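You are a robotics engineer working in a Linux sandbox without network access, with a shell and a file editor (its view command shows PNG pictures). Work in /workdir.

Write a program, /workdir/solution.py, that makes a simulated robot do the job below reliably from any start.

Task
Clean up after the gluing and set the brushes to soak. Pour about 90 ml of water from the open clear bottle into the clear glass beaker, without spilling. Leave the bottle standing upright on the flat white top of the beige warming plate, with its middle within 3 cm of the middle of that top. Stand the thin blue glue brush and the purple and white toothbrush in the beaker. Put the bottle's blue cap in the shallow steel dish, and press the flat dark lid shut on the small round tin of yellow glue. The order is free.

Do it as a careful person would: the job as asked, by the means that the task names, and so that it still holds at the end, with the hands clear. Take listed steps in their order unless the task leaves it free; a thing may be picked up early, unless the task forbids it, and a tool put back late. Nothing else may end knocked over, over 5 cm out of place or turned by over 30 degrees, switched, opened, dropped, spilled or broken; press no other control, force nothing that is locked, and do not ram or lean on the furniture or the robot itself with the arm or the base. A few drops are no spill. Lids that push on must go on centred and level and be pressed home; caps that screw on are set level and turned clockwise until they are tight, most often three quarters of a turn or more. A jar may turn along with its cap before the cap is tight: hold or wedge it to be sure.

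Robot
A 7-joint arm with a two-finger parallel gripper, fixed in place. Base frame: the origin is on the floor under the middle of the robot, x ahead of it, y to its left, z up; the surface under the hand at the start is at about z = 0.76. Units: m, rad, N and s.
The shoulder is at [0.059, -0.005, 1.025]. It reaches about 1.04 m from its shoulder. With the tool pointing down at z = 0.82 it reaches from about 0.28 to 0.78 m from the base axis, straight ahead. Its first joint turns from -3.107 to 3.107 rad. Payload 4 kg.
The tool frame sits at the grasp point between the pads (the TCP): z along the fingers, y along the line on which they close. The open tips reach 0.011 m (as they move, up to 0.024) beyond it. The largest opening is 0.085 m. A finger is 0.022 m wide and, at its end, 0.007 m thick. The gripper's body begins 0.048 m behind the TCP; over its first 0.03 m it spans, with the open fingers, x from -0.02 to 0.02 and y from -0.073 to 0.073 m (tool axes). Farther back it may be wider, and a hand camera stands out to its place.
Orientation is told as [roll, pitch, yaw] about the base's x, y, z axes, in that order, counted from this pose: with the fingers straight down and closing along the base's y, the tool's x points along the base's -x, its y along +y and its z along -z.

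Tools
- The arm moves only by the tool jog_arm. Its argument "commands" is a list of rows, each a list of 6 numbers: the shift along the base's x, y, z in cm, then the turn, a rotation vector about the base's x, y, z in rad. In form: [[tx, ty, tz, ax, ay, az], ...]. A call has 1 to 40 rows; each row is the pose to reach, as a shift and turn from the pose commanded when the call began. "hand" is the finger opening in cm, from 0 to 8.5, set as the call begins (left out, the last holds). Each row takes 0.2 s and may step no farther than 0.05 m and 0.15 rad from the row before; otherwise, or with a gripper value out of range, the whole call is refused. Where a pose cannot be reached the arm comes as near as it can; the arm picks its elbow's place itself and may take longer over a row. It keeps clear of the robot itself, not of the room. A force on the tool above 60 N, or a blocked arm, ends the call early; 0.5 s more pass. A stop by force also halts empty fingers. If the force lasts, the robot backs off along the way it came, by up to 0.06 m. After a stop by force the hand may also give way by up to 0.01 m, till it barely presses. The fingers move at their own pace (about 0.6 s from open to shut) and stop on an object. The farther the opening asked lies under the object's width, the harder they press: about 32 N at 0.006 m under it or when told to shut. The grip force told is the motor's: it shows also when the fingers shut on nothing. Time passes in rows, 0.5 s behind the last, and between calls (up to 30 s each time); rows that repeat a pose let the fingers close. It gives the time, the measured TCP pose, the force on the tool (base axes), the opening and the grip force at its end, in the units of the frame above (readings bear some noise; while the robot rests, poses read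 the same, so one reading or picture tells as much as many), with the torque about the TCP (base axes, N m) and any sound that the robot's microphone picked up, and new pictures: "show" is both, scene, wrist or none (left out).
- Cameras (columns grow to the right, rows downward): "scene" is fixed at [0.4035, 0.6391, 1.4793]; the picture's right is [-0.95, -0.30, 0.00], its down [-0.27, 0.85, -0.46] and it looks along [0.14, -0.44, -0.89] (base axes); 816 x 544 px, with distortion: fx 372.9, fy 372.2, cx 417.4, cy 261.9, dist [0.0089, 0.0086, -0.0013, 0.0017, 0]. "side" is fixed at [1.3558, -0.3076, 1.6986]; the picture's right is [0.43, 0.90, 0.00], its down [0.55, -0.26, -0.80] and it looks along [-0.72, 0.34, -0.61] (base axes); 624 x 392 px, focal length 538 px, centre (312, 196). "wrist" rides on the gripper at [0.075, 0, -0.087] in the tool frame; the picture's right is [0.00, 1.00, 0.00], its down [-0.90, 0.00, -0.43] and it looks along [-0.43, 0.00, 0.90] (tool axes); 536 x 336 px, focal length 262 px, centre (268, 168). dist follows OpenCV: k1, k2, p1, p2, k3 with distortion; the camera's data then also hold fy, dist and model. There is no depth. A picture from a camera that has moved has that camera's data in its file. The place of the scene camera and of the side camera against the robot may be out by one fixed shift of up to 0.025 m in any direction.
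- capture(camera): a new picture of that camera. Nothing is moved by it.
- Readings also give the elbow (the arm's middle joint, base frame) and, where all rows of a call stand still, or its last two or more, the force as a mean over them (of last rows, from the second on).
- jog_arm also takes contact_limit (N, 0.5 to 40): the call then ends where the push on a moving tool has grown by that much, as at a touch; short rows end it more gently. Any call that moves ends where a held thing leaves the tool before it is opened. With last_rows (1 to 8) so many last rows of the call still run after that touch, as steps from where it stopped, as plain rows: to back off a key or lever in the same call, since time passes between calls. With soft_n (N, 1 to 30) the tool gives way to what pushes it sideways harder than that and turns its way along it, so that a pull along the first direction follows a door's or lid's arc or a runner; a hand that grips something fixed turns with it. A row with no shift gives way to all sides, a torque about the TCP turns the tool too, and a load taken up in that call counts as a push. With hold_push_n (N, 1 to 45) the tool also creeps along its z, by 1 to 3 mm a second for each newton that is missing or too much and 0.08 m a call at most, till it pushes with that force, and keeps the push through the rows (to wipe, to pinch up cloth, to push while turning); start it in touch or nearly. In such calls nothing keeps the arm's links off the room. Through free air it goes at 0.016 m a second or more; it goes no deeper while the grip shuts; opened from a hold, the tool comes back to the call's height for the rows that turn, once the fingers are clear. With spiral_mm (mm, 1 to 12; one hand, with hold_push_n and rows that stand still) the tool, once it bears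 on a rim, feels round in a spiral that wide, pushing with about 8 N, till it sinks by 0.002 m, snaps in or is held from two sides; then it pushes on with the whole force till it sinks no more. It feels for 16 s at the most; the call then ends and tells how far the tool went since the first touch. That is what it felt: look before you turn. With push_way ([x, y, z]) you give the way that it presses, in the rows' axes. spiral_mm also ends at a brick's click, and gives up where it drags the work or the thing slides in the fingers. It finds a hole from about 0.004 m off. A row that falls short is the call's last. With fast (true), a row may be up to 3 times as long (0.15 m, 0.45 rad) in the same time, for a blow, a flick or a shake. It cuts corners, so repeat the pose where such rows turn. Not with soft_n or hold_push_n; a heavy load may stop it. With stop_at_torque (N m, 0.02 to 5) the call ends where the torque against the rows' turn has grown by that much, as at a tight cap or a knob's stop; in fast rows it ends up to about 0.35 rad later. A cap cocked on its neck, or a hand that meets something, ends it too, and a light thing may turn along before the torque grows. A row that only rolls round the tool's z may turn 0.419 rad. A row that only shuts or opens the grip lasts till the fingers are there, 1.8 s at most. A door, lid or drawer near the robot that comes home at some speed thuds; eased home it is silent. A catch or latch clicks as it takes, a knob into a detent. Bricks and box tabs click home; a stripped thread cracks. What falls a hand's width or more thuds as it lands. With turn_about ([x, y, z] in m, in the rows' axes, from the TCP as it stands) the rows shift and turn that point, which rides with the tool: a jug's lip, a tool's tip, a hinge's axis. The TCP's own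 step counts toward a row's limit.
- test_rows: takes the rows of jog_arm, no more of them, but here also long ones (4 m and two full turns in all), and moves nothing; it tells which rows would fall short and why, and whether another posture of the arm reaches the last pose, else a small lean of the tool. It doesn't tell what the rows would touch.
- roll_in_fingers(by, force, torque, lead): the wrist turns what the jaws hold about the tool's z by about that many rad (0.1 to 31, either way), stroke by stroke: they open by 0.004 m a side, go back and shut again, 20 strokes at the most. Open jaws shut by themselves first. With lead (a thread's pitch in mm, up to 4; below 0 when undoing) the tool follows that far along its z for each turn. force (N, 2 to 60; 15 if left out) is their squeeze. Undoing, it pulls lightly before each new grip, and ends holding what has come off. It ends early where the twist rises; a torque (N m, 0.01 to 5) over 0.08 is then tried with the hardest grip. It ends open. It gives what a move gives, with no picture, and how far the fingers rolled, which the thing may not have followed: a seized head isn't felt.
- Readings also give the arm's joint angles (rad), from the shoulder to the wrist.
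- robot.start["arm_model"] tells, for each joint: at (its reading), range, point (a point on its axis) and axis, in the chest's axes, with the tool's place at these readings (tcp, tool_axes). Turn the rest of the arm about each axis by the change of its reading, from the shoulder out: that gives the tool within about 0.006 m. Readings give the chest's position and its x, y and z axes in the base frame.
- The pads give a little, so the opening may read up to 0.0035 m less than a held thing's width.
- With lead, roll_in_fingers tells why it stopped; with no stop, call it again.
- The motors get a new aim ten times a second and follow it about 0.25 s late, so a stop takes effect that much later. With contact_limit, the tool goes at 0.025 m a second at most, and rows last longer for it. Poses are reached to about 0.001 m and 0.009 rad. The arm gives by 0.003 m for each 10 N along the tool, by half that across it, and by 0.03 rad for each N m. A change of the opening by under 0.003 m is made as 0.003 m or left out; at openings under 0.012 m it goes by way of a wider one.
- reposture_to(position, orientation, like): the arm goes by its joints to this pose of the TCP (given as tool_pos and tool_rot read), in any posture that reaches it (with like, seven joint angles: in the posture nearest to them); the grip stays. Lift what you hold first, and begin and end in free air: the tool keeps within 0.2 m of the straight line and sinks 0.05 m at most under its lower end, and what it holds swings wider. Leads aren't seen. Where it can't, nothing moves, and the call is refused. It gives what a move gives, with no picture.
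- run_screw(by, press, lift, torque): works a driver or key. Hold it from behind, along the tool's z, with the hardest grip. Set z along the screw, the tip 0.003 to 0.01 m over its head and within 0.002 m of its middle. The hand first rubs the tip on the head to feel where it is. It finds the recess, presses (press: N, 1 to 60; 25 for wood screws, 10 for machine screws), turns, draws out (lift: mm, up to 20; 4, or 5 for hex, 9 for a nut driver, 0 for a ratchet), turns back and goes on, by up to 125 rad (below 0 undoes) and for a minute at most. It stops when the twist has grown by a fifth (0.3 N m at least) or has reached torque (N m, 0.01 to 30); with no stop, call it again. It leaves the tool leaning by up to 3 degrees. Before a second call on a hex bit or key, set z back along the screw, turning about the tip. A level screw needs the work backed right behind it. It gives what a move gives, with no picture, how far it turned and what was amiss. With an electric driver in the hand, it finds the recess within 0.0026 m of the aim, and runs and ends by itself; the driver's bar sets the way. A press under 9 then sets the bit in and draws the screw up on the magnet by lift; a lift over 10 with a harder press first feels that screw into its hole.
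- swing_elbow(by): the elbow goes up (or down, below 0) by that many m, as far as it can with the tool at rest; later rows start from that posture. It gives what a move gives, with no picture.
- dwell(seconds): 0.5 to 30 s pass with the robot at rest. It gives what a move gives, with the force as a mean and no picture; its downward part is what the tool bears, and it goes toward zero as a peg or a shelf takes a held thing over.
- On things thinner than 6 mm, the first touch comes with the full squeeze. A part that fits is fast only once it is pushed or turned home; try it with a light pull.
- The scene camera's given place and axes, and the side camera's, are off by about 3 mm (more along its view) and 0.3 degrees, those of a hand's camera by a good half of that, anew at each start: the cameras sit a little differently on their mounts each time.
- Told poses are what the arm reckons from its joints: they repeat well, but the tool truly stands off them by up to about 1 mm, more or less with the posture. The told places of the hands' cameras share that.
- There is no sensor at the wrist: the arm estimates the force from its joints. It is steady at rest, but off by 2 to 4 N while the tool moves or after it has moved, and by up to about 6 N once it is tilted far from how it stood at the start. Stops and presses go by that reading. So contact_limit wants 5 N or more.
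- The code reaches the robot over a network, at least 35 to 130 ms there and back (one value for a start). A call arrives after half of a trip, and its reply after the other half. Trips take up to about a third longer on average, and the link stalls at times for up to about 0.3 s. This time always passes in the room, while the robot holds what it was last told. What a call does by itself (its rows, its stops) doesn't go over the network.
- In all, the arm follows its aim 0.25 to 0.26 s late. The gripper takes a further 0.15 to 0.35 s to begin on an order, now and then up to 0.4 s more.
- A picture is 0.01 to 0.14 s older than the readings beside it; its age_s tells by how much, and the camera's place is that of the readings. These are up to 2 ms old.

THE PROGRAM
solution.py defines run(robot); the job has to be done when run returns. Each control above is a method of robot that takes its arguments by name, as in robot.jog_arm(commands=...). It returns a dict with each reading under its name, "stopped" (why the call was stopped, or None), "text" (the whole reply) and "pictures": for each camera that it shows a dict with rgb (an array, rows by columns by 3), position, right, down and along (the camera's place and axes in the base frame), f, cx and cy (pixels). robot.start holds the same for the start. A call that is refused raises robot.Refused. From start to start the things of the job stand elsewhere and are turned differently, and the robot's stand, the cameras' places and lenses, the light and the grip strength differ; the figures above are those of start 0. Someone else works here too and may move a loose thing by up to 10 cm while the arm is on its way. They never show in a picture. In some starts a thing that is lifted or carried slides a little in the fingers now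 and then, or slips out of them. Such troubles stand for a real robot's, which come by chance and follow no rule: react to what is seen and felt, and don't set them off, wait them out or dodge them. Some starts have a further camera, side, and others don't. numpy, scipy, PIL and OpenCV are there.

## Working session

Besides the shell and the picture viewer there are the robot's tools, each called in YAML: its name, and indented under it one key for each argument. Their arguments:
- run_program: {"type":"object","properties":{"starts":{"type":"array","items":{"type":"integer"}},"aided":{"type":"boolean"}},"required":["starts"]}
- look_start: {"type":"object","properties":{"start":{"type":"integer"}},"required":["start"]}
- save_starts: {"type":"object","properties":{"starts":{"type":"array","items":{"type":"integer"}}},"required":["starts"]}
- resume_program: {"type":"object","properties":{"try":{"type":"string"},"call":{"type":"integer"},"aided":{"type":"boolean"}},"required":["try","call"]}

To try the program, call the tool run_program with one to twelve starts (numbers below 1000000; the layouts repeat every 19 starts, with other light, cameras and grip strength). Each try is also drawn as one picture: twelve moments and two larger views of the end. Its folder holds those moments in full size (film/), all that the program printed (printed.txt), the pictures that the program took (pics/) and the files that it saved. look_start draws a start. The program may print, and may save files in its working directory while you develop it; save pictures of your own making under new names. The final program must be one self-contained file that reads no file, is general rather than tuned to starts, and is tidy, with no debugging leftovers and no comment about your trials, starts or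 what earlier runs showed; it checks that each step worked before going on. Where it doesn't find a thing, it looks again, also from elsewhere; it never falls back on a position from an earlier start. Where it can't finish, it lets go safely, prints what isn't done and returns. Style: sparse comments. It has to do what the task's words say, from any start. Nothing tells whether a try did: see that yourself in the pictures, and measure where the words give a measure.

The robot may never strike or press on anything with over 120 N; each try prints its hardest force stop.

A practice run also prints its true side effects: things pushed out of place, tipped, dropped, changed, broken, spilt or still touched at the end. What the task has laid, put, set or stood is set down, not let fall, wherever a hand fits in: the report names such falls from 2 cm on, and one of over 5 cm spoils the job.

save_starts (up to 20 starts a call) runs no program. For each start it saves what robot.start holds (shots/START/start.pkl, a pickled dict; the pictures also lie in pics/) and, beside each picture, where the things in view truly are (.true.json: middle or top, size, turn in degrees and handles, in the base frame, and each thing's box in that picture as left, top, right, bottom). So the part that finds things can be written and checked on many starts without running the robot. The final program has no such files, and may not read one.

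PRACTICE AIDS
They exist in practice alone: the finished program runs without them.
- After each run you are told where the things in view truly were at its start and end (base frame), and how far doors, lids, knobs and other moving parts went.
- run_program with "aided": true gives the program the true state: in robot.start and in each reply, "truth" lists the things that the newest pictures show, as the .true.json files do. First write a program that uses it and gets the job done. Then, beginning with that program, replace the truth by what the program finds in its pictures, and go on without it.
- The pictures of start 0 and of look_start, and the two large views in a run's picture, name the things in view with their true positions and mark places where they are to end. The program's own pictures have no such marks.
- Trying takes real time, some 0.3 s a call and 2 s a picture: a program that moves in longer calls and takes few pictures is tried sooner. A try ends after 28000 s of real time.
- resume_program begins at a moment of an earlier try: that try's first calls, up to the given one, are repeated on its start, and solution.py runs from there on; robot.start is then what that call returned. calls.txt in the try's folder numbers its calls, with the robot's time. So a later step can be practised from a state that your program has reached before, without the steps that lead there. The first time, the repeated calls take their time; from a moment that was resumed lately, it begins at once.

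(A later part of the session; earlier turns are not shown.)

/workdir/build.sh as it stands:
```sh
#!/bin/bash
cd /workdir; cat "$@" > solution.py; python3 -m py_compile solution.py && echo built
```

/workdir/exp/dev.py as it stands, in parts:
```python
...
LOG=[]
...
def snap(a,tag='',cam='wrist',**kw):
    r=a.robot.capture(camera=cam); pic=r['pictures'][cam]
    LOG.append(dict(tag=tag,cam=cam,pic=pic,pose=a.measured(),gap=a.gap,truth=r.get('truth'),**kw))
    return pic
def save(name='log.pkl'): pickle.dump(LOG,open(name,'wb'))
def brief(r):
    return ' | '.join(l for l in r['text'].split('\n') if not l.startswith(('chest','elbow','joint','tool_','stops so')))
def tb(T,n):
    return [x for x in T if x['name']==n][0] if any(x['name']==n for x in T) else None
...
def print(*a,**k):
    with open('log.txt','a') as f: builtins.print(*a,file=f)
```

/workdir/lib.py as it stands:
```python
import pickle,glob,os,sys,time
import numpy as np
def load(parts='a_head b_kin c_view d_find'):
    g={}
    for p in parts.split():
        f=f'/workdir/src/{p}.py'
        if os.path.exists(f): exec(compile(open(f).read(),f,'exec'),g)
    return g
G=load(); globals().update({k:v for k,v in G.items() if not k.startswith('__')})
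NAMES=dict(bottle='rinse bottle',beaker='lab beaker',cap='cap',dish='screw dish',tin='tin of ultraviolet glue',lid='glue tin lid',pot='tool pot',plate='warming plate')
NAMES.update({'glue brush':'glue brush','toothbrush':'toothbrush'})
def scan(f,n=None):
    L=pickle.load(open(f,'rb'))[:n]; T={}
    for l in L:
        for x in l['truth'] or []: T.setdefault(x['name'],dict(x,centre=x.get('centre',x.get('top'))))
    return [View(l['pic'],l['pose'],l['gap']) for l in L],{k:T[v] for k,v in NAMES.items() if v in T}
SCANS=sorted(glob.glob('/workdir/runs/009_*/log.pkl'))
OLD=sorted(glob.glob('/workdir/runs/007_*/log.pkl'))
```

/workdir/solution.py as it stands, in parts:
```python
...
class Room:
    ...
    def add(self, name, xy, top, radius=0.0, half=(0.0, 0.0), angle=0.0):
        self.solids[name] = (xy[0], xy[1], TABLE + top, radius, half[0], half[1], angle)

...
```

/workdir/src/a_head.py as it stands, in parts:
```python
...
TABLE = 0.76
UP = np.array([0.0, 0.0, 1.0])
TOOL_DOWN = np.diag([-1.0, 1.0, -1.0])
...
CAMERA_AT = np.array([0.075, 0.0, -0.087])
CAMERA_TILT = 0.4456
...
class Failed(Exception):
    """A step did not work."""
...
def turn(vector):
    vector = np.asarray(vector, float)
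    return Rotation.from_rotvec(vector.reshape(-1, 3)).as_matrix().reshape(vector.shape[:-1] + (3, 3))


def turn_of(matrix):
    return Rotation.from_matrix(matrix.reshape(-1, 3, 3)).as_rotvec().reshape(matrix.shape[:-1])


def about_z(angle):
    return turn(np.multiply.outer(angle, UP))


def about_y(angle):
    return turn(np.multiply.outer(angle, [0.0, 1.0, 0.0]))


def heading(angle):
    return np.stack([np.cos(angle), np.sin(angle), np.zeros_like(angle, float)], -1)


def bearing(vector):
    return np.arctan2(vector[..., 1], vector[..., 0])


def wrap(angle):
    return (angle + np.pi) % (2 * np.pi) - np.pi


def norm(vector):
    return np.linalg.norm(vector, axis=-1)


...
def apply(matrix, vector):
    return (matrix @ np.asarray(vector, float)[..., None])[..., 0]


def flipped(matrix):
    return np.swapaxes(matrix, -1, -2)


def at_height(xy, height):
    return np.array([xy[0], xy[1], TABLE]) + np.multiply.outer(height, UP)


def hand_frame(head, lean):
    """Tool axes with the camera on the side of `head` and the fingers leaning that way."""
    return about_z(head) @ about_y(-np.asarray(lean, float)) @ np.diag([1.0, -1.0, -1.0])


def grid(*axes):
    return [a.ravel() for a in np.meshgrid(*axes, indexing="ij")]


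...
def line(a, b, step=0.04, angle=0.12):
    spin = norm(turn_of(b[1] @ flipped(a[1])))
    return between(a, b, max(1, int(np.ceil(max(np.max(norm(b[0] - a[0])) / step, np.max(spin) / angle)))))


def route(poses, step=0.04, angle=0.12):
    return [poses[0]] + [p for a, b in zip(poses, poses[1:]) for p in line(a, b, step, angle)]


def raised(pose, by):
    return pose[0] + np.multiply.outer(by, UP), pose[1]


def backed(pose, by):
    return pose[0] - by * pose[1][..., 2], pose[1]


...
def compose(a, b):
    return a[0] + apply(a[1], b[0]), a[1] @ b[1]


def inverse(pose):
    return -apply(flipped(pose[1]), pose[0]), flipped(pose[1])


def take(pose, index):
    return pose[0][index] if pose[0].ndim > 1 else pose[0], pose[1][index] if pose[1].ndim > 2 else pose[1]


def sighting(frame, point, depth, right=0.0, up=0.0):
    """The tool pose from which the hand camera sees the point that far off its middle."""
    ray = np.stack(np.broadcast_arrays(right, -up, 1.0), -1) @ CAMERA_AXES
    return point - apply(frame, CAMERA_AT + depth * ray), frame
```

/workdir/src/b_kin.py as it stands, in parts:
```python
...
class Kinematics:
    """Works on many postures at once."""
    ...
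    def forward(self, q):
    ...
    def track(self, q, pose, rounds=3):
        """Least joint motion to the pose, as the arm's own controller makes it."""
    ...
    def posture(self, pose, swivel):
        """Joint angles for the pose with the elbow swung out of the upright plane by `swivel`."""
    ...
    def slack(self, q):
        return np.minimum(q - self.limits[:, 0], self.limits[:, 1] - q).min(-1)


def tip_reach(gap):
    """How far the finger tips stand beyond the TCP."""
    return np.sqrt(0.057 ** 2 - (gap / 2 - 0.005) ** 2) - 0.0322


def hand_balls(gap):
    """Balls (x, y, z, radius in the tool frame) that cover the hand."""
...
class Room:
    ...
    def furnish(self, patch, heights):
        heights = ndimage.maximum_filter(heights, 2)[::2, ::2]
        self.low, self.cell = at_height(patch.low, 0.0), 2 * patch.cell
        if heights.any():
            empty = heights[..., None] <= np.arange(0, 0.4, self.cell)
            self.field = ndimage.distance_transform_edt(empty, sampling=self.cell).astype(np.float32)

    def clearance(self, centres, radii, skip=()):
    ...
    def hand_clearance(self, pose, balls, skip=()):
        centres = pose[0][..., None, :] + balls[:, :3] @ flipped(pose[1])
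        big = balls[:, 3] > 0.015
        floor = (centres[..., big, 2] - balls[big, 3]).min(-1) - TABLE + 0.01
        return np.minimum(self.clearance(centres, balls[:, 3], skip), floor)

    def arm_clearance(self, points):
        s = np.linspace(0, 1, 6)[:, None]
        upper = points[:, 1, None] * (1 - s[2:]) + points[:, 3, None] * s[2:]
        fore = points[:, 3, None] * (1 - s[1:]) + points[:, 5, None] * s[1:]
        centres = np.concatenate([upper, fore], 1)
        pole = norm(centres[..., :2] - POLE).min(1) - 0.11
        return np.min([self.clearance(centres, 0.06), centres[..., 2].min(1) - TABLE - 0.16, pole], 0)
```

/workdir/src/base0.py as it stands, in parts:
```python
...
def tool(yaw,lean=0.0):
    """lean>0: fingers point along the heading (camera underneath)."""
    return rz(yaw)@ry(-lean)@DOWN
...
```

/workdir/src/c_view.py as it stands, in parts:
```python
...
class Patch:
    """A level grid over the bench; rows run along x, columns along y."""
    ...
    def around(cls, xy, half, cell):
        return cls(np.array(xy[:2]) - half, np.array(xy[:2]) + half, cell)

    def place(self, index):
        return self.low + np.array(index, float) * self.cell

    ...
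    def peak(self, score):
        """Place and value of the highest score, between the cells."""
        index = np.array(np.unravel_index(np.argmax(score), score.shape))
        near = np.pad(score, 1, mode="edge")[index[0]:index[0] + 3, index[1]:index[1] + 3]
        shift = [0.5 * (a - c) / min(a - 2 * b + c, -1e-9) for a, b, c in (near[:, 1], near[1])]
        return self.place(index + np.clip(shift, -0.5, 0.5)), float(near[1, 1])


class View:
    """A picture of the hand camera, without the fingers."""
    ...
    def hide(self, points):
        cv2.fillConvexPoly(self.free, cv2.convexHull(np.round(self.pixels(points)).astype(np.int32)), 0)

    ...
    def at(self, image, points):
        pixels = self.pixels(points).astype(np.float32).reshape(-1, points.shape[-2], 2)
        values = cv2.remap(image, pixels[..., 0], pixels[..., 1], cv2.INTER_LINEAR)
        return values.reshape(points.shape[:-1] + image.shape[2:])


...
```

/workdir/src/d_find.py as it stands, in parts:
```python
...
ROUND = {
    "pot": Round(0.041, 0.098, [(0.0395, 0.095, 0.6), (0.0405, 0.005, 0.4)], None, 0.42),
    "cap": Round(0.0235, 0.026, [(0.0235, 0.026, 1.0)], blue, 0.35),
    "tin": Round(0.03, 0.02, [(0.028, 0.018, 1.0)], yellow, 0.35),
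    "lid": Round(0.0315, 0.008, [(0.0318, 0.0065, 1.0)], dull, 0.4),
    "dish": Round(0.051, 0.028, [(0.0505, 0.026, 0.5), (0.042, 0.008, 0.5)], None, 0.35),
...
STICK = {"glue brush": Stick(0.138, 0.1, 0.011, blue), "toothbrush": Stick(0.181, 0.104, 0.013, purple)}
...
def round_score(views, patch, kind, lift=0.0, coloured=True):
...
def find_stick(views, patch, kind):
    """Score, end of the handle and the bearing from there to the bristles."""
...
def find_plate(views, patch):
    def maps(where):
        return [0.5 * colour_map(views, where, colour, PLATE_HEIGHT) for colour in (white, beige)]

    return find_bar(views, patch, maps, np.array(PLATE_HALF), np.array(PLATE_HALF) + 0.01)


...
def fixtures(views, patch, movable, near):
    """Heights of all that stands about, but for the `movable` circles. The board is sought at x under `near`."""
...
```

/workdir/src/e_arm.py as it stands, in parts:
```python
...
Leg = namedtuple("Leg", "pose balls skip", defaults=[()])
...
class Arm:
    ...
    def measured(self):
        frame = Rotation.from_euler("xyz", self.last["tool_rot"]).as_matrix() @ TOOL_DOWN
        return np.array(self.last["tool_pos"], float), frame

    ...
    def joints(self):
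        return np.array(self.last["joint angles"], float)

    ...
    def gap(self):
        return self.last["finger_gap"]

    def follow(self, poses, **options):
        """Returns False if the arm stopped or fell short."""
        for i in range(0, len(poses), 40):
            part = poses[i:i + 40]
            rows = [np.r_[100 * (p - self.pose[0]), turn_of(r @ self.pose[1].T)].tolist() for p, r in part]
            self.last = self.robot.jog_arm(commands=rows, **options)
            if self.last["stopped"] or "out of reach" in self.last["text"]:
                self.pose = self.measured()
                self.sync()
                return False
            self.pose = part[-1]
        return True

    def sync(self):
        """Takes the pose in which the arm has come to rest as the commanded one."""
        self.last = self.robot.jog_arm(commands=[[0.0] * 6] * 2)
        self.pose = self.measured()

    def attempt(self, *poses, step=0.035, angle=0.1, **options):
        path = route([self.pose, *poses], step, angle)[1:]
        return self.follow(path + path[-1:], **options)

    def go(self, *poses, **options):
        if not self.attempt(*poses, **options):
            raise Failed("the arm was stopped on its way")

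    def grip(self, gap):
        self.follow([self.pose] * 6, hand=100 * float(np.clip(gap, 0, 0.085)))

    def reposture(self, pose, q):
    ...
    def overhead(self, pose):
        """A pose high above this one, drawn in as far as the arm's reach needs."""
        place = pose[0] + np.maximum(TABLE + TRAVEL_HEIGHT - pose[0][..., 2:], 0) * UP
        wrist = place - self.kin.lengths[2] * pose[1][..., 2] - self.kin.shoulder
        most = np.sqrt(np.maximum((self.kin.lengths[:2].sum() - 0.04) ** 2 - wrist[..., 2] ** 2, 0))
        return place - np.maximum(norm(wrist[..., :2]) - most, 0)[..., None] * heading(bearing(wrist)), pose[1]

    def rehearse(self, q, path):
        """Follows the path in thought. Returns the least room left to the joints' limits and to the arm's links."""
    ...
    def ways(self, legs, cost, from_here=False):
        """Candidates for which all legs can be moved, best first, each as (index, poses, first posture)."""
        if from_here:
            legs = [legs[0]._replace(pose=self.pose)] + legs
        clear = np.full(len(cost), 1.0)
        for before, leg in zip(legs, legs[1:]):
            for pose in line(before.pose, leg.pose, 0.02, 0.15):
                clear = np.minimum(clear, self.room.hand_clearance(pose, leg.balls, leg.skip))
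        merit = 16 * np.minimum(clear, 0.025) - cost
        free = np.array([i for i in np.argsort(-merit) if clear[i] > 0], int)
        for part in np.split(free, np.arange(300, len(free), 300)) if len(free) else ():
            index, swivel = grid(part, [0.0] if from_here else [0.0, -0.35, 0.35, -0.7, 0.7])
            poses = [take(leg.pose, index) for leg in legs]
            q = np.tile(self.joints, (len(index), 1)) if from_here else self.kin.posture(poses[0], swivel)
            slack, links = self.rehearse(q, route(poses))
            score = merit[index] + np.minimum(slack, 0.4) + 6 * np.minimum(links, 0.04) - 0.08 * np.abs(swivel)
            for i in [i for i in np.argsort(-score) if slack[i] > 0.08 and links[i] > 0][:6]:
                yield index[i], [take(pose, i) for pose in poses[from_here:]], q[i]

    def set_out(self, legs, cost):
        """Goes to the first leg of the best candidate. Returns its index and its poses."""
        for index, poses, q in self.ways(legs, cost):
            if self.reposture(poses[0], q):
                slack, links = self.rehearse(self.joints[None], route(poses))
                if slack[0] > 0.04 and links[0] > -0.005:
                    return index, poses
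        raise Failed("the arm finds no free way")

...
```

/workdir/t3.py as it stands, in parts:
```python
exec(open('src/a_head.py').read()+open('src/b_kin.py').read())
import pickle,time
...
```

```bash
cd /workdir && python3 - <<'E'
s=open('src/e_arm.py').read()
s=s.replace("""                self.sync()
""","")
i=s.index("    def sync"); j=s.index("    def attempt")
s=s[:i]+s[j:]
s=s.replace("""            raise Failed("the arm was stopped on its way")
""","""            raise Failed("the arm was stopped on its way")
        real = self.measured()
        if norm(real[0] - self.pose[0]) > 0.0018 or norm(turn_of(real[1] @ self.pose[1].T)) > 0.015:
            self.pose = real
""")
open('src/e_arm.py','w').write(s)
s=open('src/d_find.py').read()
s+='''

# ---------------------------------------------------------------- things in the hand and in the beaker

def circle(radius, height, count=48):
    return radius * heading(np.arange(count) * 2 * np.pi / count) + height * UP


def narrow_down(score, spans, rounds=4, count=9):
    """Best offset within the spans, by ever finer grids. `score` also gets the number of the round."""
    best, spans = np.zeros(len(spans)), np.array(spans, float)
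    for n in range(rounds):
        trials = best + np.stack(grid(*[np.linspace(-s, s, count) for s in spans]), -1)
        values = score(trials, n)
        best, spans = trials[np.argmax(values)], spans * 0.35
    return best, float(values.max())


def slid(pose, tool, offsets):
    """Poses of a held thing that has slid along the pads and turned about the line between them."""
    spin = turn(offsets[..., 2:] * tool[1][:, 1])
    pivot = apply(tool[1], offsets[..., :2] @ [[1.0, 0, 0], [0, 0, 1.0]]) + pose[0]
    return pivot, spin @ pose[1]


def ring_fit(view, fields, pose, radius):
    """How well the rings about the poses lie on edges."""
    points = pose[0][:, None] + circle(radius, 0.0) @ flipped(pose[1])
    pixels = view.pixels(points)
    normal = 2 * bearing(np.roll(pixels, 1, 1) - np.roll(pixels, -1, 1))
    cosine, sine = np.moveaxis(view.at(fields, points), -1, 0)
    return (sine * np.sin(normal) - cosine * np.cos(normal)).mean(1)
'''
open('src/d_find.py','w').write(s)
E
cat > src/f_job.py <<'E'


# ---------------------------------------------------------------- the job

Spot = namedtuple("Spot", "xy angle", defaults=[0.0])
BENCH = (0.12, -0.75), (1.02, 0.8)
HEADS = np.arange(24) * np.pi / 12
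OPEN = 0.085
WANTED_ML = 90.0
LIP = np.array([0.018, 0.0, 0.136])
LOOK_TILT = 0.5


def body_balls(name):
    """Balls that cover a thing, in its own frame."""
    if name in STICK:
        return np.array([(x, 0, 0, 0.007) for x in np.arange(0.005, STICK[name].length, 0.012)])
    radius, height = ROUND[name][:2]
    if name != "bottle":
        return np.c_[circle(radius - height / 2, height / 2, 10), np.full(10, height / 2)]
    walls = np.concatenate([circle(radius - 0.012, h, 8) for h in (0.012, 0.045, 0.08)])
    return np.r_[np.c_[walls, np.full(24, 0.012)], [[0, 0, 0.12, 0.02]]]


def with_load(balls, name, held):
    body = body_balls(name)
    return np.r_[balls, np.c_[held[0] + body[:, :3] @ held[1].T, body[:, 3]]]


def pinch(xy, head, lean, width, low):
    """The tool pose that puts the pads round a flat thing with their lowest corner at the height `low`."""
    tip = tip_reach(width)
    back = tip * np.sin(lean) - 0.011 * np.cos(lean) * np.clip(lean / 0.7, -1, 1)
    height = low + tip * np.cos(lean) + 0.011 * np.abs(np.sin(lean))
    return at_height((0, 0), height) + np.r_[xy, 0] - back[..., None] * heading(head), hand_frame(head, lean)


class Bench(Arm):
    """Keeps track of where the things are."""

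    def __init__(self, robot):
        super().__init__(robot)
        self.spots, self.stale, self.trail = {}, set(), []
        self.load = self.held = self.plate = None

    def look(self):
        return View(self.robot.capture(camera="wrist")["pictures"]["wrist"], self.measured(), self.gap)

    def look_past_load(self):
        view = self.look()
        if self.load:
            balls = with_load(np.zeros((0, 4)), self.load, self.held)
            points = (balls[:, None, :3] + 1.15 * balls[:, None, 3:] * np.r_[np.eye(3), -np.eye(3)]).reshape(-1, 3)
            view.hide(self.pose[0] + points @ self.pose[1].T)
        return view

    def place_of(self, name):
        xy, angle = self.spots[name]
        return at_height(xy, 0.006 if name in STICK else 0.0), about_z(angle)

    def note(self, name, spot):
        self.spots[name] = spot
        self.stale.discard(name)
        if name in STICK:
            steps = np.linspace(0.005, STICK[name].length - 0.005, 14)
            self.room.cylinders[name] = [(spot.xy + s * heading(spot.angle)[:2], 0.008, 0.016) for s in steps]
        elif name == "bottle":
            self.room.cylinders[name] = [(spot.xy, 0.036, 0.1), (spot.xy, 0.021, 0.137)]
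        else:
            self.room.cylinders[name] = [(spot.xy, *ROUND[name][:2])]

    def detect(self, name, views, patch, margin=0.0):
        """Notes the thing if the views show it in the patch."""
        if name in STICK:
            score, *spot = find_stick(views, patch, STICK[name])
            least = 0.28
        else:
            kind, places = ROUND[name], patch.places()
            score = round_score(views, patch, kind)
            for other, (xy, _) in self.spots.items():
                if other in ROUND and other in self.room.cylinders and other != name and other not in self.stale:
                    score[norm(places - xy) < ROUND[other].radius + 0.6 * kind.radius] = 0
            *spot, score = patch.peak(score)
            least = kind.least
        if score > least + margin:
            self.note(name, Spot(*spot))
        return score > least + margin

    def confirm(self, name):
        """Takes one look at the place where the thing should be."""
        xy, angle = self.spots[name]
        if name in STICK:
            patch = Patch.around(xy + STICK[name].handle / 2 * heading(angle)[:2], 0.09, 0.002)
        else:
            patch = Patch.around(xy, ROUND[name].radius + 0.03, 0.001)
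        self.stale.add(name)
        return self.detect(name, [self.look_past_load()], patch, 0.05)

    def scan_poses(self, turned=0.0):
        arcs = [(0.41, 0.15, np.linspace(1.27, -1.13, 7)), (0.53, CAMERA_TILT, np.linspace(-0.87, 1.5, 8)),
                (0.7, CAMERA_TILT, np.linspace(0.8, -0.5, 5))]
        for distance, lean, heads in arcs:
            for head in heads + turned:
                frame = hand_frame(head, lean)
                yield at_height(self.kin.shoulder, 0.43) + distance * heading(head) - frame @ CAMERA_AT, frame

    def scan(self, poses):
        views = []
        for pose in poses:
            if self.reposture(pose, self.kin.posture(pose, np.zeros(1))[0]):
                views.append(self.look_past_load())
        if not views:
            raise Failed("the arm can't get a view of the bench")
        return views

    def survey(self):
        views, names = [], [*ROUND, *STICK]
        for turned in (0.0, 0.17):
            views += self.scan(self.scan_poses(turned))
            for name in names:
                if name not in self.spots:
                    self.detect(name, views, Patch(*BENCH, 0.003 if name in STICK else 0.0015))
            score, _, xy = find_plate(views, Patch(*BENCH, 0.003))
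            self.plate = xy if score > 0.5 else None
            if self.plate is not None and set(names) <= {"pot", *self.spots}:
                break
        loose = [part[:2] for parts in self.room.cylinders.values() for part in parts]
        patch = Patch(*BENCH, 0.0025)
        self.room.furnish(patch, fixtures(views, patch, loose, xy[0] - 0.15))

    def search(self, name):
        """Looks for a thing that isn't where it was: near by first, then all over the bench."""
        cell = 0.003 if name in STICK else 0.0015
        if name in self.spots:
            xy = self.spots[name].xy
            poses = list(self.scan_poses())
            nearest = sorted(np.argsort([norm(p[:2] - xy) for p, _ in poses])[:6])
            if self.detect(name, self.scan([poses[i] for i in nearest]), Patch.around(xy, 0.27, cell)):
                return
        if not self.detect(name, self.scan(self.scan_poses(0.08)), Patch(*BENCH, cell)):
            raise Failed(f"the {name} is nowhere to be seen")

    def need(self, *names):
        for name in names:
            if name not in self.spots or name in self.stale:
                self.search(name)

    def inspect(self, point):
        """A view from straight above."""
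        head, lean = grid(HEADS, [0.15, 0.3, CAMERA_TILT, 0.6])
        pose = self.overhead(sighting(hand_frame(head, lean), point, 0.3))
        away = norm(pose[0] + apply(pose[1], CAMERA_AT) - point - 0.3 * UP)
        self.set_out([Leg(pose, hand_balls(OPEN))] * 2, 2 * away + 0.05 * np.abs(wrap(head - bearing(point))))
        return self.look()

    def step_to(self, *poses, **options):
        self.trail += [self.pose, *poses[:-1]]
        self.go(*poses, **options)

    def retreat(self):
        trail, self.trail = self.trail, []
        if trail:
            self.go(*trail[::-1])

    def approach(self, name, plan, looks=1):
        """Moves the first legs of a plan, with a look at the thing after each. Returns the choice and the other legs."""
        for _ in range(4):
            self.need(name)
            planned, shift = self.place_of(name), (np.zeros(3), np.eye(3))
            index, poses = self.set_out(*plan())
            for pose in poses[1:looks + 1]:
                self.step_to(compose(shift, pose))
                if not self.confirm(name):
                    break
                seen = self.place_of(name)
                shift = compose(seen, inverse(planned))
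                if norm(seen[0] - planned[0]) > 0.012 or norm(turn_of(shift[1])) > 0.12:
                    break
            else:
                return index, [compose(shift, pose) for pose in poses[looks + 1:]]
            self.retreat()
        raise Failed(f"the {name} doesn't stay where it was seen")


class Hand(Bench):
    """Takes things up and sets them down."""

    def holds(self):
        width = STICK[self.load].width if self.load in STICK else 2 * ROUND[self.load].radius
        return abs(self.gap - width) < 0.006 and self.last["finger_force"] > 5

    def balls(self):
        return with_load(hand_balls(self.gap), self.load, self.held) if self.load else hand_balls(self.gap)

    def carrying(self, place):
        """The tool pose that has the held thing at that place."""
        return compose(place, inverse(self.held))

    def close_on(self, name, pose, opening=OPEN):
        if opening < OPEN:
            self.grip(opening)
        self.trail.append(self.pose)
        if not self.attempt(pose, step=0.005, contact_limit=9):
            self.stale.add(name)
            raise Failed(f"the hand met something on its way to the {name}")
        self.grip(0.0)
        self.load, self.held = name, compose(inverse(self.measured()), self.place_of(name))
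        self.held[0][1] = 0.0
        del self.room.cylinders[name]
        self.check_hold()

    def check_hold(self):
        if not self.holds():
            raise Failed(f"the {self.load} isn't in the fingers")

    def touch_down(self, pose):
        self.step_to(raised(pose, 0.012), step=0.02)
        self.check_hold()
        return not self.attempt(raised(pose, -0.008), step=0.002, contact_limit=6)

    def release(self, room=0.014):
        self.load = None
        self.grip(self.gap + room)

    def pick_flat(self, name, low, leans, cost):
        """Picks up a low round thing from above."""
        width = 2 * ROUND[name].radius
        head, lean = grid(HEADS, leans)

        def plan():
            xy = self.spots[name].xy
            grasp = pinch(xy, head, lean, width, low)
            hover = raised(grasp, 0.06)
            return [Leg(self.overhead(hover), hand_balls(OPEN)), Leg(hover, hand_balls(OPEN), [name]),
                    Leg(grasp, hand_balls(min(width + 0.022, OPEN)), [name])], cost(lean)

        self.grip(OPEN)
        _, (grasp,) = self.approach(name, plan)
        self.close_on(name, grasp, width + 0.022)
        self.held = self.held[0], self.held[1] @ about_z(bearing(self.pose[1][:, 0]))
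        self.retreat()
        self.check_hold()

    def bring(self, target, height):
        """Carries the held thing over another. Returns the pose in which it rests on that at the height given."""
        def plan():
            xy, balls = self.spots[target].xy, self.balls()
            down = self.carrying((at_height(xy, height), about_z(HEADS)))
            view = sighting(down[1], at_height(xy, 0.02), 0.23, up=0.3)
            return [Leg(self.overhead(view), balls), Leg(view, balls), Leg(raised(down, 0.07), balls),
                    Leg(down, hand_balls(self.gap + 0.014), [target])], np.zeros(len(HEADS))

        _, (hover, down) = self.approach(target, plan)
        self.step_to(hover)
        return down


class Job(Hand):
    def stow_cap(self):
        self.need("cap", "dish")
        self.pick_flat("cap", 0.009, [0.0, 0.2, 0.4], lambda lean: 0.3 * lean)
        self.touch_down(self.bring("dish", 0.003))
        self.release()
        self.retreat()

    def shut_tin(self):
        self.need("lid", "tin")
        far = norm(self.spots["tin"].xy - self.kin.shoulder[:2])
        least = np.arcsin(np.clip((far - 0.68) / self.kin.lengths[2], 0, 0.75))
        self.pick_flat("lid", 0.0015, least + np.array([0.0, 0.1, 0.2]), lambda lean: 0.3 * lean)
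        self.touch_down(self.bring("tin", 0.0195))
        self.follow([self.pose] * 5, hold_push_n=28, spiral_mm=6, push_way=[0, 0, -1])
        self.release(0.02)
        self.retreat()

    def pick_stick(self, name):
        kind = STICK[name]
        along, lean = grid(np.array([0.13, 0.17, 0.23, 0.3]) * kind.length, [0.3, 0.45, 0.6, 0.75])
        along = np.minimum(along, kind.length - 0.11)

        def plan():
            xy, angle = self.spots[name]
            grasp = pinch(xy, np.full(len(lean), angle), lean, kind.width, 0.0012)
            grasp = grasp[0] + along[:, None] * heading(angle), grasp[1]
            hover = raised(grasp, 0.08)
            legs = [Leg(self.overhead(hover), hand_balls(OPEN)), Leg(hover, hand_balls(0.06), [name]),
                    Leg(grasp, hand_balls(0.032), [name])]
            return legs, 0.4 * np.abs(lean - 0.55) + np.abs(along / kind.length - 0.18)

        self.grip(0.06)
        _, (grasp,) = self.approach(name, plan)
        self.close_on(name, grasp, 0.032)
        self.retreat()
        self.check_hold()

    def soak(self, name):
        self.need(name, "beaker")
        self.pick_stick(name)
        kind = STICK[name]
        head, slant = grid(HEADS, [0.2, 0.35])

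        def plan():
            xy, balls = self.spots["beaker"].xy, self.balls()

            def dipped(pitch, height):
                frame = about_z(head) @ about_y(pitch)
                tip = at_height(xy, height) + 0.04 * slant[:, None] * heading(head)
                return self.carrying((tip - kind.length * frame[..., 0], frame))

            view = raised(sighting(about_z(head) @ flipped(self.held[1]), at_height(xy, 0.095), 0.25), 0.0)
            down = dipped(np.pi / 2 - slant, 0.008)
            legs = [Leg(self.overhead(view), balls), Leg(view, balls), Leg(dipped(np.pi / 2 - slant, 0.125), balls),
                    Leg(down, hand_balls(0.03)), Leg(backed(down, 0.04), hand_balls(0.03))]
            return legs, -0.3 * slant

        _, (hover, down, away) = self.approach("beaker", plan)
        self.step_to(hover)
        self.check_hold()
        self.look()
        self.trail.append(raised(away, hover[0][2] - down[0][2]))
        self.go(raised(down, 0.03), step=0.015)
        self.attempt(down, step=0.004, contact_limit=6)
        self.release(0.018)
        self.go(backed(self.pose, 0.04), step=0.015)
        self.retreat()
        self.inspect(at_height(self.spots["beaker"].xy, 0.06))
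E
cat > exp/e8.py <<'E'
import traceback
class Dev(Job):
    def look(self):
        import inspect
        r=self.robot.capture(camera='wrist'); pic=r['pictures']['wrist']
        tag='/'.join(f.function for f in inspect.stack()[1:6] if f.function not in('look_past_load','run','<module>','approach'))
        LOG.append(dict(tag=tag,cam='wrist',pic=pic,pose=self.measured(),gap=self.gap,truth=r.get('truth'),load=self.load,held=self.held,spots=dict(self.spots),t=r.get('t',self.last['t'])))
        return View(pic,self.measured(),self.gap)
    def detect(self,name,views,patch,margin=0.):
        ok=super().detect(name,views,patch,margin)
        if len(views)<10 or not ok:
            t=tb(LOG[-1]['truth'] or [],NAMES[name]); print('  detect',len(LOG)-1,name,len(views),ok,ok and self.spots[name].xy.round(4),t and t['centre'])
        return ok
    def follow(self,poses,**o):
        ok=super().follow(poses,**o)
        if not ok or 'heard' in self.last['text']: print('  jog',self.last['t'],self.pose[0].round(4),brief(self.last)[-260:])
        return ok
    def reposture(self,pose,q):
        ok=super().reposture(pose,q)
        if not ok: print('  refused',pose[0].round(2),q.round(2))
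        return ok
    def set_out(self,legs,cost):
        t0=time.process_time(); i,p=super().set_out(legs,cost)
        print('  plan',self.last['t'],i,'q',self.joints.round(1),[np.round(v[0],3) for v in self.rehearse(self.joints[None],route(p))],round(time.process_time()-t0,1)); return i,p
NAMES=dict(bottle='rinse bottle',beaker='lab beaker',cap='cap',dish='screw dish',tin='tin of ultraviolet glue',lid='glue tin lid',pot='tool pot',plate='warming plate')
NAMES.update({'glue brush':'glue brush','toothbrush':'toothbrush'})
E
cat > exp/r1.py <<'E'
def run(robot):
    j=Dev(robot)
    try:
        j.survey()
        for f,a in [(j.stow_cap,()),(j.shut_tin,()),(j.soak,('glue brush',)),(j.soak,('toothbrush',))]:
            print(f.__name__,a,j.last['t'])
            try: f(*a)
            except Failed as e:
                print('FAILED',e); j.look()
                if j.load and j.holds(): break
                if j.load: j.stale.add(j.load); j.load=None
                j.retreat()
    except Exception: print(traceback.format_exc())
    save()
E
cat > b.sh <<'E'
#!/bin/bash
cd /workdir; ./build.sh src/[a-z]_*.py exp/dev.py exp/e8.py "$@"
E
chmod +x b.sh; ./b.sh exp/r1.py
cat > fake.py <<'E'
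"""Offline dry run: a kinematic stand-in for the robot; the things are where the scan says."""
import sys,pickle,glob,json,traceback,time,numpy as np
src=''.join(open(f).read() for f in sorted(glob.glob('/workdir/src/[a-z]_*.py')))
exec(compile(src,'all','exec'))
START=pickle.load(open('/workdir/shots/0/start.pkl','rb'))
class Robot:
    class Refused(Exception): pass
    def __init__(s):
        s.start=START; s.k=Kinematics(START); s.q=np.array(START['joint angles']); s.gap=.085; s.t=0; s.width=0
        p,r,_,_=s.k.forward(s.q[None]); s.pose=(p[0],r[0])
    def reply(s,stopped=None):
        return {'tool_pos':s.pose[0],'tool_rot':Rotation.from_matrix(s.pose[1]@TOOL_DOWN).as_euler('xyz'),'joint angles':s.q,'finger_gap':s.gap,'finger_force':30,'stopped':stopped,'text':'','t':s.t}
    def jog_arm(s,commands,hand=None,**o):
        p0,r0=s.pose
        if hand is not None: s.gap=max(hand/100,s.width)
        for c in commands:
            s.pose=(p0+np.array(c[:3])/100,turn(np.array(c[3:]))@r0); q,e,_=s.k.track(s.q[None],s.pose); s.q=q[0]; s.t+=.2
            if e[0]>.003 or s.k.slack(s.q)<0: print('   SHORT',e,s.q.round(2)); return s.reply('short')
        return s.reply()
    def reposture_to(s,position,orientation,like):
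        s.pose=(np.array(position),Rotation.from_euler('xyz',orientation).as_matrix()@TOOL_DOWN); s.q=np.array(like); s.t+=3; return s.reply()
    def dwell(s,seconds): s.t+=seconds; return s.reply()
E
cat > t9.py <<'E'
exec(open('fake.py').read())
import lib
class Dry(Job):
    def look(s): return None
    def confirm(s,n): s.robot.width=STICK[n].width if n in STICK else 2*ROUND[n].radius if not s.load else s.robot.width; s.robot.width=0 if False else s.robot.width; return True
    def set_out(s,legs,cost):
        t0=time.time(); i,p=super().set_out(legs,cost); print('   ',i,s.joints.round(1),[np.round(v[0],3).item() for v in s.rehearse(s.joints[None],route(p))],round(time.time()-t0,1)); return i,p
for f in lib.SCANS[:2]:
    V,T=lib.scan(f); j=Dry(Robot()); j.scan=lambda poses: V; j.survey(); print(f)
    for fn,a in [(j.stow_cap,()),(j.shut_tin,()),(j.soak,('glue brush',)),(j.soak,('toothbrush',))]:
        try: fn(*a)
        except Failed as e: print(fn.__name__,a,e); j.load=None; j.retreat()
E
python3 t9.py
```

```text
built
/workdir/runs/009_start57/log.pkl
    1 [ 1.   0.8 -0.   0.7  0.2  1.6 -1. ] [0.446, 0.024] 0.2
    4 [ 0.7  0.3  0.   1.5 -0.1  1.2  0.3] [0.75, 0.024] 0.1
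    64 [ 0.8  0.5  0.   1.2  0.4  1.5 -1.6] [0.567, 0.024] 0.1
    2 [ 0.3  0.6 -0.   0.9 -0.1  1.2  0.2] [0.818, 0.024] 0.1
soak ('glue brush',) the arm finds no free way
    6 [ 1.3  0.8 -0.4  0.8  0.9  1.7 -1.7] [0.33, 0.024] 0.1
    17 [ 0.3  0.2  0.   1.7 -0.6  1.4  1.9] [0.396, 0.026] 0.2
    14 [ 1.  -0.1  0.   2.   0.1  0.8 -0.3] [0.543, 0.047] 0.0
/workdir/runs/009_start63/log.pkl
    68 [ 1.1  0.7  0.   0.8  0.4  1.6 -1.6] [0.404, 0.024] 0.1
    22 [ 1.4  0.4  0.   1.3  0.4  1.5 -1.9] [0.512, 0.019] 0.1
    11 [ 0.5  0.2  0.   1.6 -0.1  1.2  0.3] [0.509, 0.025] 0.1
    7 [ 0.1  0.8  0.   0.7 -0.2  1.7  1.7] [0.303, 0.024] 0.1
soak ('glue brush',) the arm finds no free way
    6 [ 1.1  0.5 -0.7  1.5  0.9  1.5 -1.9] [0.536, 0.024] 0.1
    23 [ 0.7  0.9 -0.8  0.6  0.   1.7  1.6] [0.282, 0.004] 0.2
    26 [ 1.2  0.4 -0.   1.4 -0.2  0.9  0.4] [1.0, 0.038] 0.0
```

```bash
cd /workdir && python3 - <<'E'
s=open('src/b_kin.py').read()
s=s.replace("self.clearance(centres, 0.06)","self.clearance(centres, 0.06, [\"arm\"])")
open('src/b_kin.py','w').write(s)
s=open('src/e_arm.py').read()
s=s.replace('''    def set_out(self, legs, cost):
        """Goes to the first leg of the best candidate. Returns its index and its poses."""
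        for index, poses, q in self.ways(legs, cost):
            if self.reposture(poses[0], q):''','''    def possible(self, legs, cost):
        return next(self.ways(legs, cost), None) is not None

    def set_out(self, legs, cost, leads_on=lambda index: True):
        """Goes to the first leg of the best candidate. Returns its index and its poses."""
        for index, poses, q in self.ways(legs, cost):
            if leads_on(index) and self.reposture(poses[0], q):''')
s=s.replace("""            for i in [i for i in np.argsort(-score) if slack[i] > 0.08 and links[i] > 0][:6]:
                yield index[i], [take(pose, i) for pose in poses[from_here:]], q[i]
""","""            good = np.array([i for i in np.argsort(-score) if slack[i] > 0.08 and links[i] > 0], int)
            for i in good[np.sort(np.unique(index[good], return_index=True)[1])][:30]:
                yield index[i], [take(pose, i) for pose in poses[from_here:]], q[i]
""")
open('src/e_arm.py','w').write(s)
s=open('src/f_job.py').read()
i=s.index("    def pick_stick")
s=s[:i]+'''    def pick_stick(self, name):
        kind = STICK[name]
        along, lean, flip = grid(np.array([0.5, 1.0, 1.6]), np.arange(-0.6, 0.8, 0.15), [0.0, np.pi])
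        cost = 0.25 * np.abs(lean - 0.5) + 0.03 * flip + 0.08 * np.abs(along - 1)
        along = np.minimum(along * 0.16 * kind.length, kind.length - 0.11)

        def plan():
            xy, angle = self.spots[name]
            place, frame = pinch(xy, np.full(len(lean), angle), lean, kind.width, 0.0012)
            grasp = place + along[:, None] * heading(angle), frame @ about_z(flip)
            hover = raised(grasp, 0.08)
            legs = [Leg(self.overhead(hover), hand_balls(OPEN)), Leg(hover, hand_balls(0.06), [name]),
                    Leg(grasp, hand_balls(0.032), [name])]
            return legs, cost, lambda i: self.possible(*self.dips(name, compose(inverse(take(grasp, i)), self.place_of(name))))

        self.grip(0.06)
        _, (grasp,) = self.approach(name, plan)
        self.close_on(name, grasp, 0.032)
        self.retreat()
        self.check_hold()

    def dips(self, name, held):
        """Ways of standing a stick in the beaker, bristles down."""
        kind, xy = STICK[name], self.spots["beaker"].xy
        head, slant = grid(HEADS, [0.05, 0.2, 0.35])
        balls, empty = with_load(hand_balls(kind.width), name, held), hand_balls(0.03)
        frame = about_z(head) @ about_y(np.pi / 2 - slant)
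        tip = at_height(xy, 0.008) + 0.04 * slant[:, None] * heading(head)
        down = compose((tip - kind.length * frame[..., 0], frame), inverse(held))
        view = sighting(hand_frame(bearing(down[1][..., 1]) + np.pi / 2, CAMERA_TILT), at_height(xy, 0.095), 0.24, up=0.1)
        hover, away = raised(down, 0.115), backed(down, 0.04)
        return [Leg(self.overhead(view), balls, [name]), Leg(view, balls, [name]), Leg(hover, balls, [name]),
                Leg(down, empty), Leg(away, empty), Leg(raised(away, 0.115), empty)], -0.3 * slant

    def soak(self, name):
        self.need(name, "beaker")
        self.pick_stick(name)
        _, (hover, down, away, above) = self.approach("beaker", lambda: self.dips(name, self.held))
        self.step_to(hover)
        self.check_hold()
        self.look()
        self.trail.append(above)
        self.go(raised(down, 0.03), step=0.015)
        self.attempt(down, step=0.004, contact_limit=6)
        self.release(0.018)
        self.go(backed(self.pose, 0.04), step=0.015)
        self.retreat()
        self.inspect(at_height(self.spots["beaker"].xy, 0.06))
'''
open('src/f_job.py','w').write(s)
s=open('exp/e8.py').read()
s=s.replace("def set_out(self,legs,cost):","def set_out(self,*a):").replace("super().set_out(legs,cost)","super().set_out(*a)")
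open('exp/e8.py','w').write(s)
E
cat > dry.py <<'E'
exec(open('/workdir/fake.py').read())
import lib,os
if not os.path.exists('fix.pkl'):
    V,T=lib.scan(lib.SCANS[5]); P=Patch(*BENCH,.0025); pl=np.array(T['plate']['centre'][:2])
    mv=[(T[k]['centre'][:2],ROUND[k].radius) for k in ROUND]+[(np.array(T[k]['centre'][:2])+s*heading(np.radians(T[k]['yaw']))[:2],.007) for k in STICK for s in np.linspace(-.5,.5,12)*STICK[k].length]
    H=fixtures(V,P,mv,pl[0]-.15); rel=P.places()-pl
    H[rel[...,0]<-.24]=0; H[(rel[...,0]<-.291)&(rel[...,0]>-.327)&(rel[...,1]<.293)&(rel[...,1]>-.43)]=.176
    for dy in (.23,.03,-.24): H[(rel[...,0]<-.258)&(rel[...,0]>=-.291)&(abs(rel[...,1]-dy)<.024)]=.132
    pickle.dump((H,pl),open('fix.pkl','wb'))
H0,PL0=pickle.load(open('fix.pkl','rb'))
def layout(n):
    T={}
    for f in glob.glob(f'shots/{n}/pics/*.true.json'):
        d=json.load(open(f))
        for x in (d if isinstance(d,list) else d.get('things',d)): T[x['name']]=x
    pl=np.array(T['warming plate'].get('centre',T['warming plate'].get('top'))[:2]); S={'pot':Spot(pl+[.058,.318]),'lid':Spot(pl+[-.047,.32])}
    for k,v in lib.NAMES.items():
        if v in T and k!='plate':
            c=np.array(T[v]['centre'][:2]); a=np.radians(T[v]['yaw'])
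            S[k]=Spot(c-STICK[k].length/2*heading(a)[:2],a) if k in STICK else Spot(c)
    return pl,S
class Dry(Job):
    def look(s): return None
    def confirm(s,n): return True
    def close_on(s,n,*a):
        s.robot.width=STICK[n].width if n in STICK else 2*ROUND[n].radius; super().close_on(n,*a)
    def release(s,*a): s.robot.width=0; super().release(*a)
    def ways(s,legs,cost,from_here=False):
        for i,p,q in super().ways(legs,cost,from_here):
            ll=([legs[0]._replace(pose=s.pose)] if from_here else [])+[l._replace(pose=take(l.pose,i)) for l in legs]
            c=min(s.room.hand_clearance(x,b.balls,b.skip) for a,b in zip(ll,ll[1:]) for x in line(a.pose,b.pose,.02,.15))
            s.info=(i,round(float(c)*1000),round(float(s.rehearse(q[None],route([l.pose for l in ll]))[0][0]),2)); yield i,p,q
    def set_out(s,*a):
        keep=[]
        if len(a)>2: f=a[2]; a=(*a[:2],lambda i:(keep.append(s.info),f(i))[1])
        r=super().set_out(*a); s.log.append(keep[-1] if keep else s.info); return r
    def choose(s,*a):
        r=super().choose(*a); s.log.append(s.info); return r
def make(n,rng=None,cls=Dry):
    pl,S=layout(n); j=cls(Robot()); j.plate=pl; j.log=[]; P=Patch(*BENCH,.0025)
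    H=ndimage.shift(H0,np.round((pl-PL0)/P.cell),order=0); j.room.furnish(P,H)
    for k,s in S.items(): j.note(k,s)
    if rng is not None:
        for k in rng.permutation([k for k in S if k!='pot']):
            for _ in range(30):
                s=Spot(S[k].xy+rng.uniform(.04,.1)*heading(rng.uniform(0,6.3))[:2],S[k].angle+(k in STICK)*rng.uniform(-.5,.5)); j.note(k,s)
                c=np.array([[*xy,TABLE+.008] for xy,r,_ in j.room.cylinders[k]]); r=np.array([r for _,r,_ in j.room.cylinders[k]])
                if min(j.room.clearance(c[i:i+1]+[[0,0,0]],r[i],[k]) for i in range(len(c)))>.012 and (c[:,0]-r).min()>pl[0]-.315: break
            else: j.note(k,S[k])
    return j
E
cat > t9.py <<'E'
exec(open('dry.py').read())
seed=int(sys.argv[1]); rng=np.random.default_rng(seed) if seed else None
for n in range(19):
    j=make(n,rng); del j.room.cylinders['bottle']; print(n,end=' ')
    for fn,a in [(j.stow_cap,()),(j.shut_tin,()),(j.soak,('glue brush',)),(j.soak,('toothbrush',))]:
        j.log=[]
        try: fn(*a); print(' '.join(f'{i}:{c}/{s}' for i,c,s in j.log[:2]),end=' | ')
        except Failed as e: print('FAIL',len(j.log),(a and (j.spots[a[0]].xy.round(2),round(j.spots[a[0]].angle,1))),end=' | '); j.load=None; j.robot.width=0; j.retreat()
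    print()
E
python3 t9.py 0; python3 t9.py 1 | grep FAIL
```

```text
0 22:33/0.44 0:33/0.71 | 64:23/0.57 0:29/0.75 | 46:19/0.36 65:7/0.39 | 32:39/0.3 68:29/0.42 | 
1 1:27/0.47 0:28/0.72 | 63:23/0.59 1:32/0.68 | 18:14/0.8 23:17/0.4 | 14:30/0.61 62:20/0.42 | 
2 0:27/0.43 0:41/0.64 | 64:22/0.56 0:58/0.65 | 8:2/0.32 71:21/0.43 | 28:38/0.5 71:29/0.44 | 
3 3:26/0.34 0:45/0.59 | 11:16/0.6 0:37/0.7 | 10:24/0.23 68:21/0.41 | 34:39/0.61 68:28/0.41 | 
4 19:30/0.62 10:45/0.52 | 64:22/0.66 0:62/0.64 | 46:4/0.28 68:7/0.34 | 16:14/0.55 71:26/0.43 | 
5 1:25/0.43 3:30/0.63 | 63:22/0.59 4:7/0.6 | 26:39/0.38 71:12/0.39 | 46:31/0.49 71:29/0.4 | 
6 70:34/0.47 0:45/0.61 | 11:16/0.52 7:27/0.3 | FAIL 0 (array([0.66, 0.53]), np.float64(-1.8)) | 34:27/0.58 71:28/0.18 | 
7 0:27/0.6 0:45/0.49 | 65:22/0.52 0:56/0.82 | 34:33/0.38 11:11/0.4 | 24:39/0.25 5:14/0.23 | 
8 0:27/0.58 0:43/0.49 | 63:22/0.43 0:62/0.62 | 34:29/0.38 62:11/0.34 | 26:39/0.45 29:29/0.13 | 
9 0:31/0.47 0:45/0.49 | 65:16/0.65 1:12/0.76 | FAIL 0 (array([0.81, 0.3 ]), np.float64(-2.3)) | FAIL 0 (array([0.3 , 0.29]), np.float64(0.0)) | 
10 1:39/0.6 2:29/0.46 | 65:22/0.7 0:32/0.81 | 34:36/0.64 70:14/0.41 | 18:5/0.33 35:25/0.42 | 
11 4:26/0.63 3:26/0.54 | 65:23/0.66 0:42/0.8 | FAIL 0 (array([0.65, 0.47]), np.float64(-1.8)) | 28:27/0.38 71:29/0.44 | 
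12 0:27/0.43 0:41/0.64 | 11:16/0.44 9:21/0.21 | 36:25/0.62 70:14/0.47 | 14:27/0.55 71:27/0.45 | 
13 22:27/0.52 0:30/0.68 | 64:23/0.69 0:59/0.8 | FAIL 0 (array([0.68, 0.44]), np.float64(-1.6)) | 34:39/0.49 68:28/0.39 | 
14 27:35/0.58 8:45/0.28 | 63:18/0.45 0:62/0.61 | 16:2/0.32 32:22/0.45 | FAIL 0 (array([0.25, 0.24]), np.float64(0.0)) | 
15 25:24/0.4 0:40/0.7 | 63:23/0.58 0:57/0.44 | FAIL 0 (array([0.51, 0.51]), np.float64(-1.7)) | 14:7/0.45 71:27/0.37 | 
16 25:17/0.46 0:45/0.74 | 63:23/0.65 0:57/0.49 | 46:39/0.13 71:7/0.41 | 16:2/0.47 71:26/0.41 | 
17 60:25/0.32 0:45/0.54 | 65:18/0.65 6:25/0.33 | FAIL 0 (array([0.57, 0.39]), np.float64(-1.5)) | FAIL 0 (array([0.3 , 0.44]), np.float64(0.0)) | 
18 4:29/0.66 0:35/0.63 | 63:22/0.69 4:16/0.56 | 26:28/0.38 68:12/0.44 | 34:39/0.61 68:28/0.44 | 
6 4:47/0.48 5:45/0.44 | 15:32/0.55 1:62/0.36 | FAIL 0 (array([0.67, 0.62]), np.float64(-1.8)) | 33:26/0.38 59:22/0.88 | 
8 21:32/0.51 0:25/0.65 | 15:33/0.48 0:61/0.64 | FAIL 0 (array([0.57, 0.05]), np.float64(0.6)) | 30:34/0.4 62:29/0.44 | 
13 36:7/0.46 0:38/0.56 | 0:28/0.49 21:51/0.32 | FAIL 0 (array([0.75, 0.45]), np.float64(-1.1)) | 54:2/0.53 68:28/0.4 | 
17 22:28/0.42 0:45/0.59 | 15:31/0.6 0:39/0.64 | 8:2/0.32 68:21/0.23 | FAIL 0 (array([0.35, 0.43]), np.float64(-0.1)) | 
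18 36:26/0.4 5:23/0.58 | 69:40/0.43 3:16/0.57 | FAIL 0 (array([0.79, 0.35]), np.float64(-2.2)) | 34:39/0.51 32:28/0.43 | 
```

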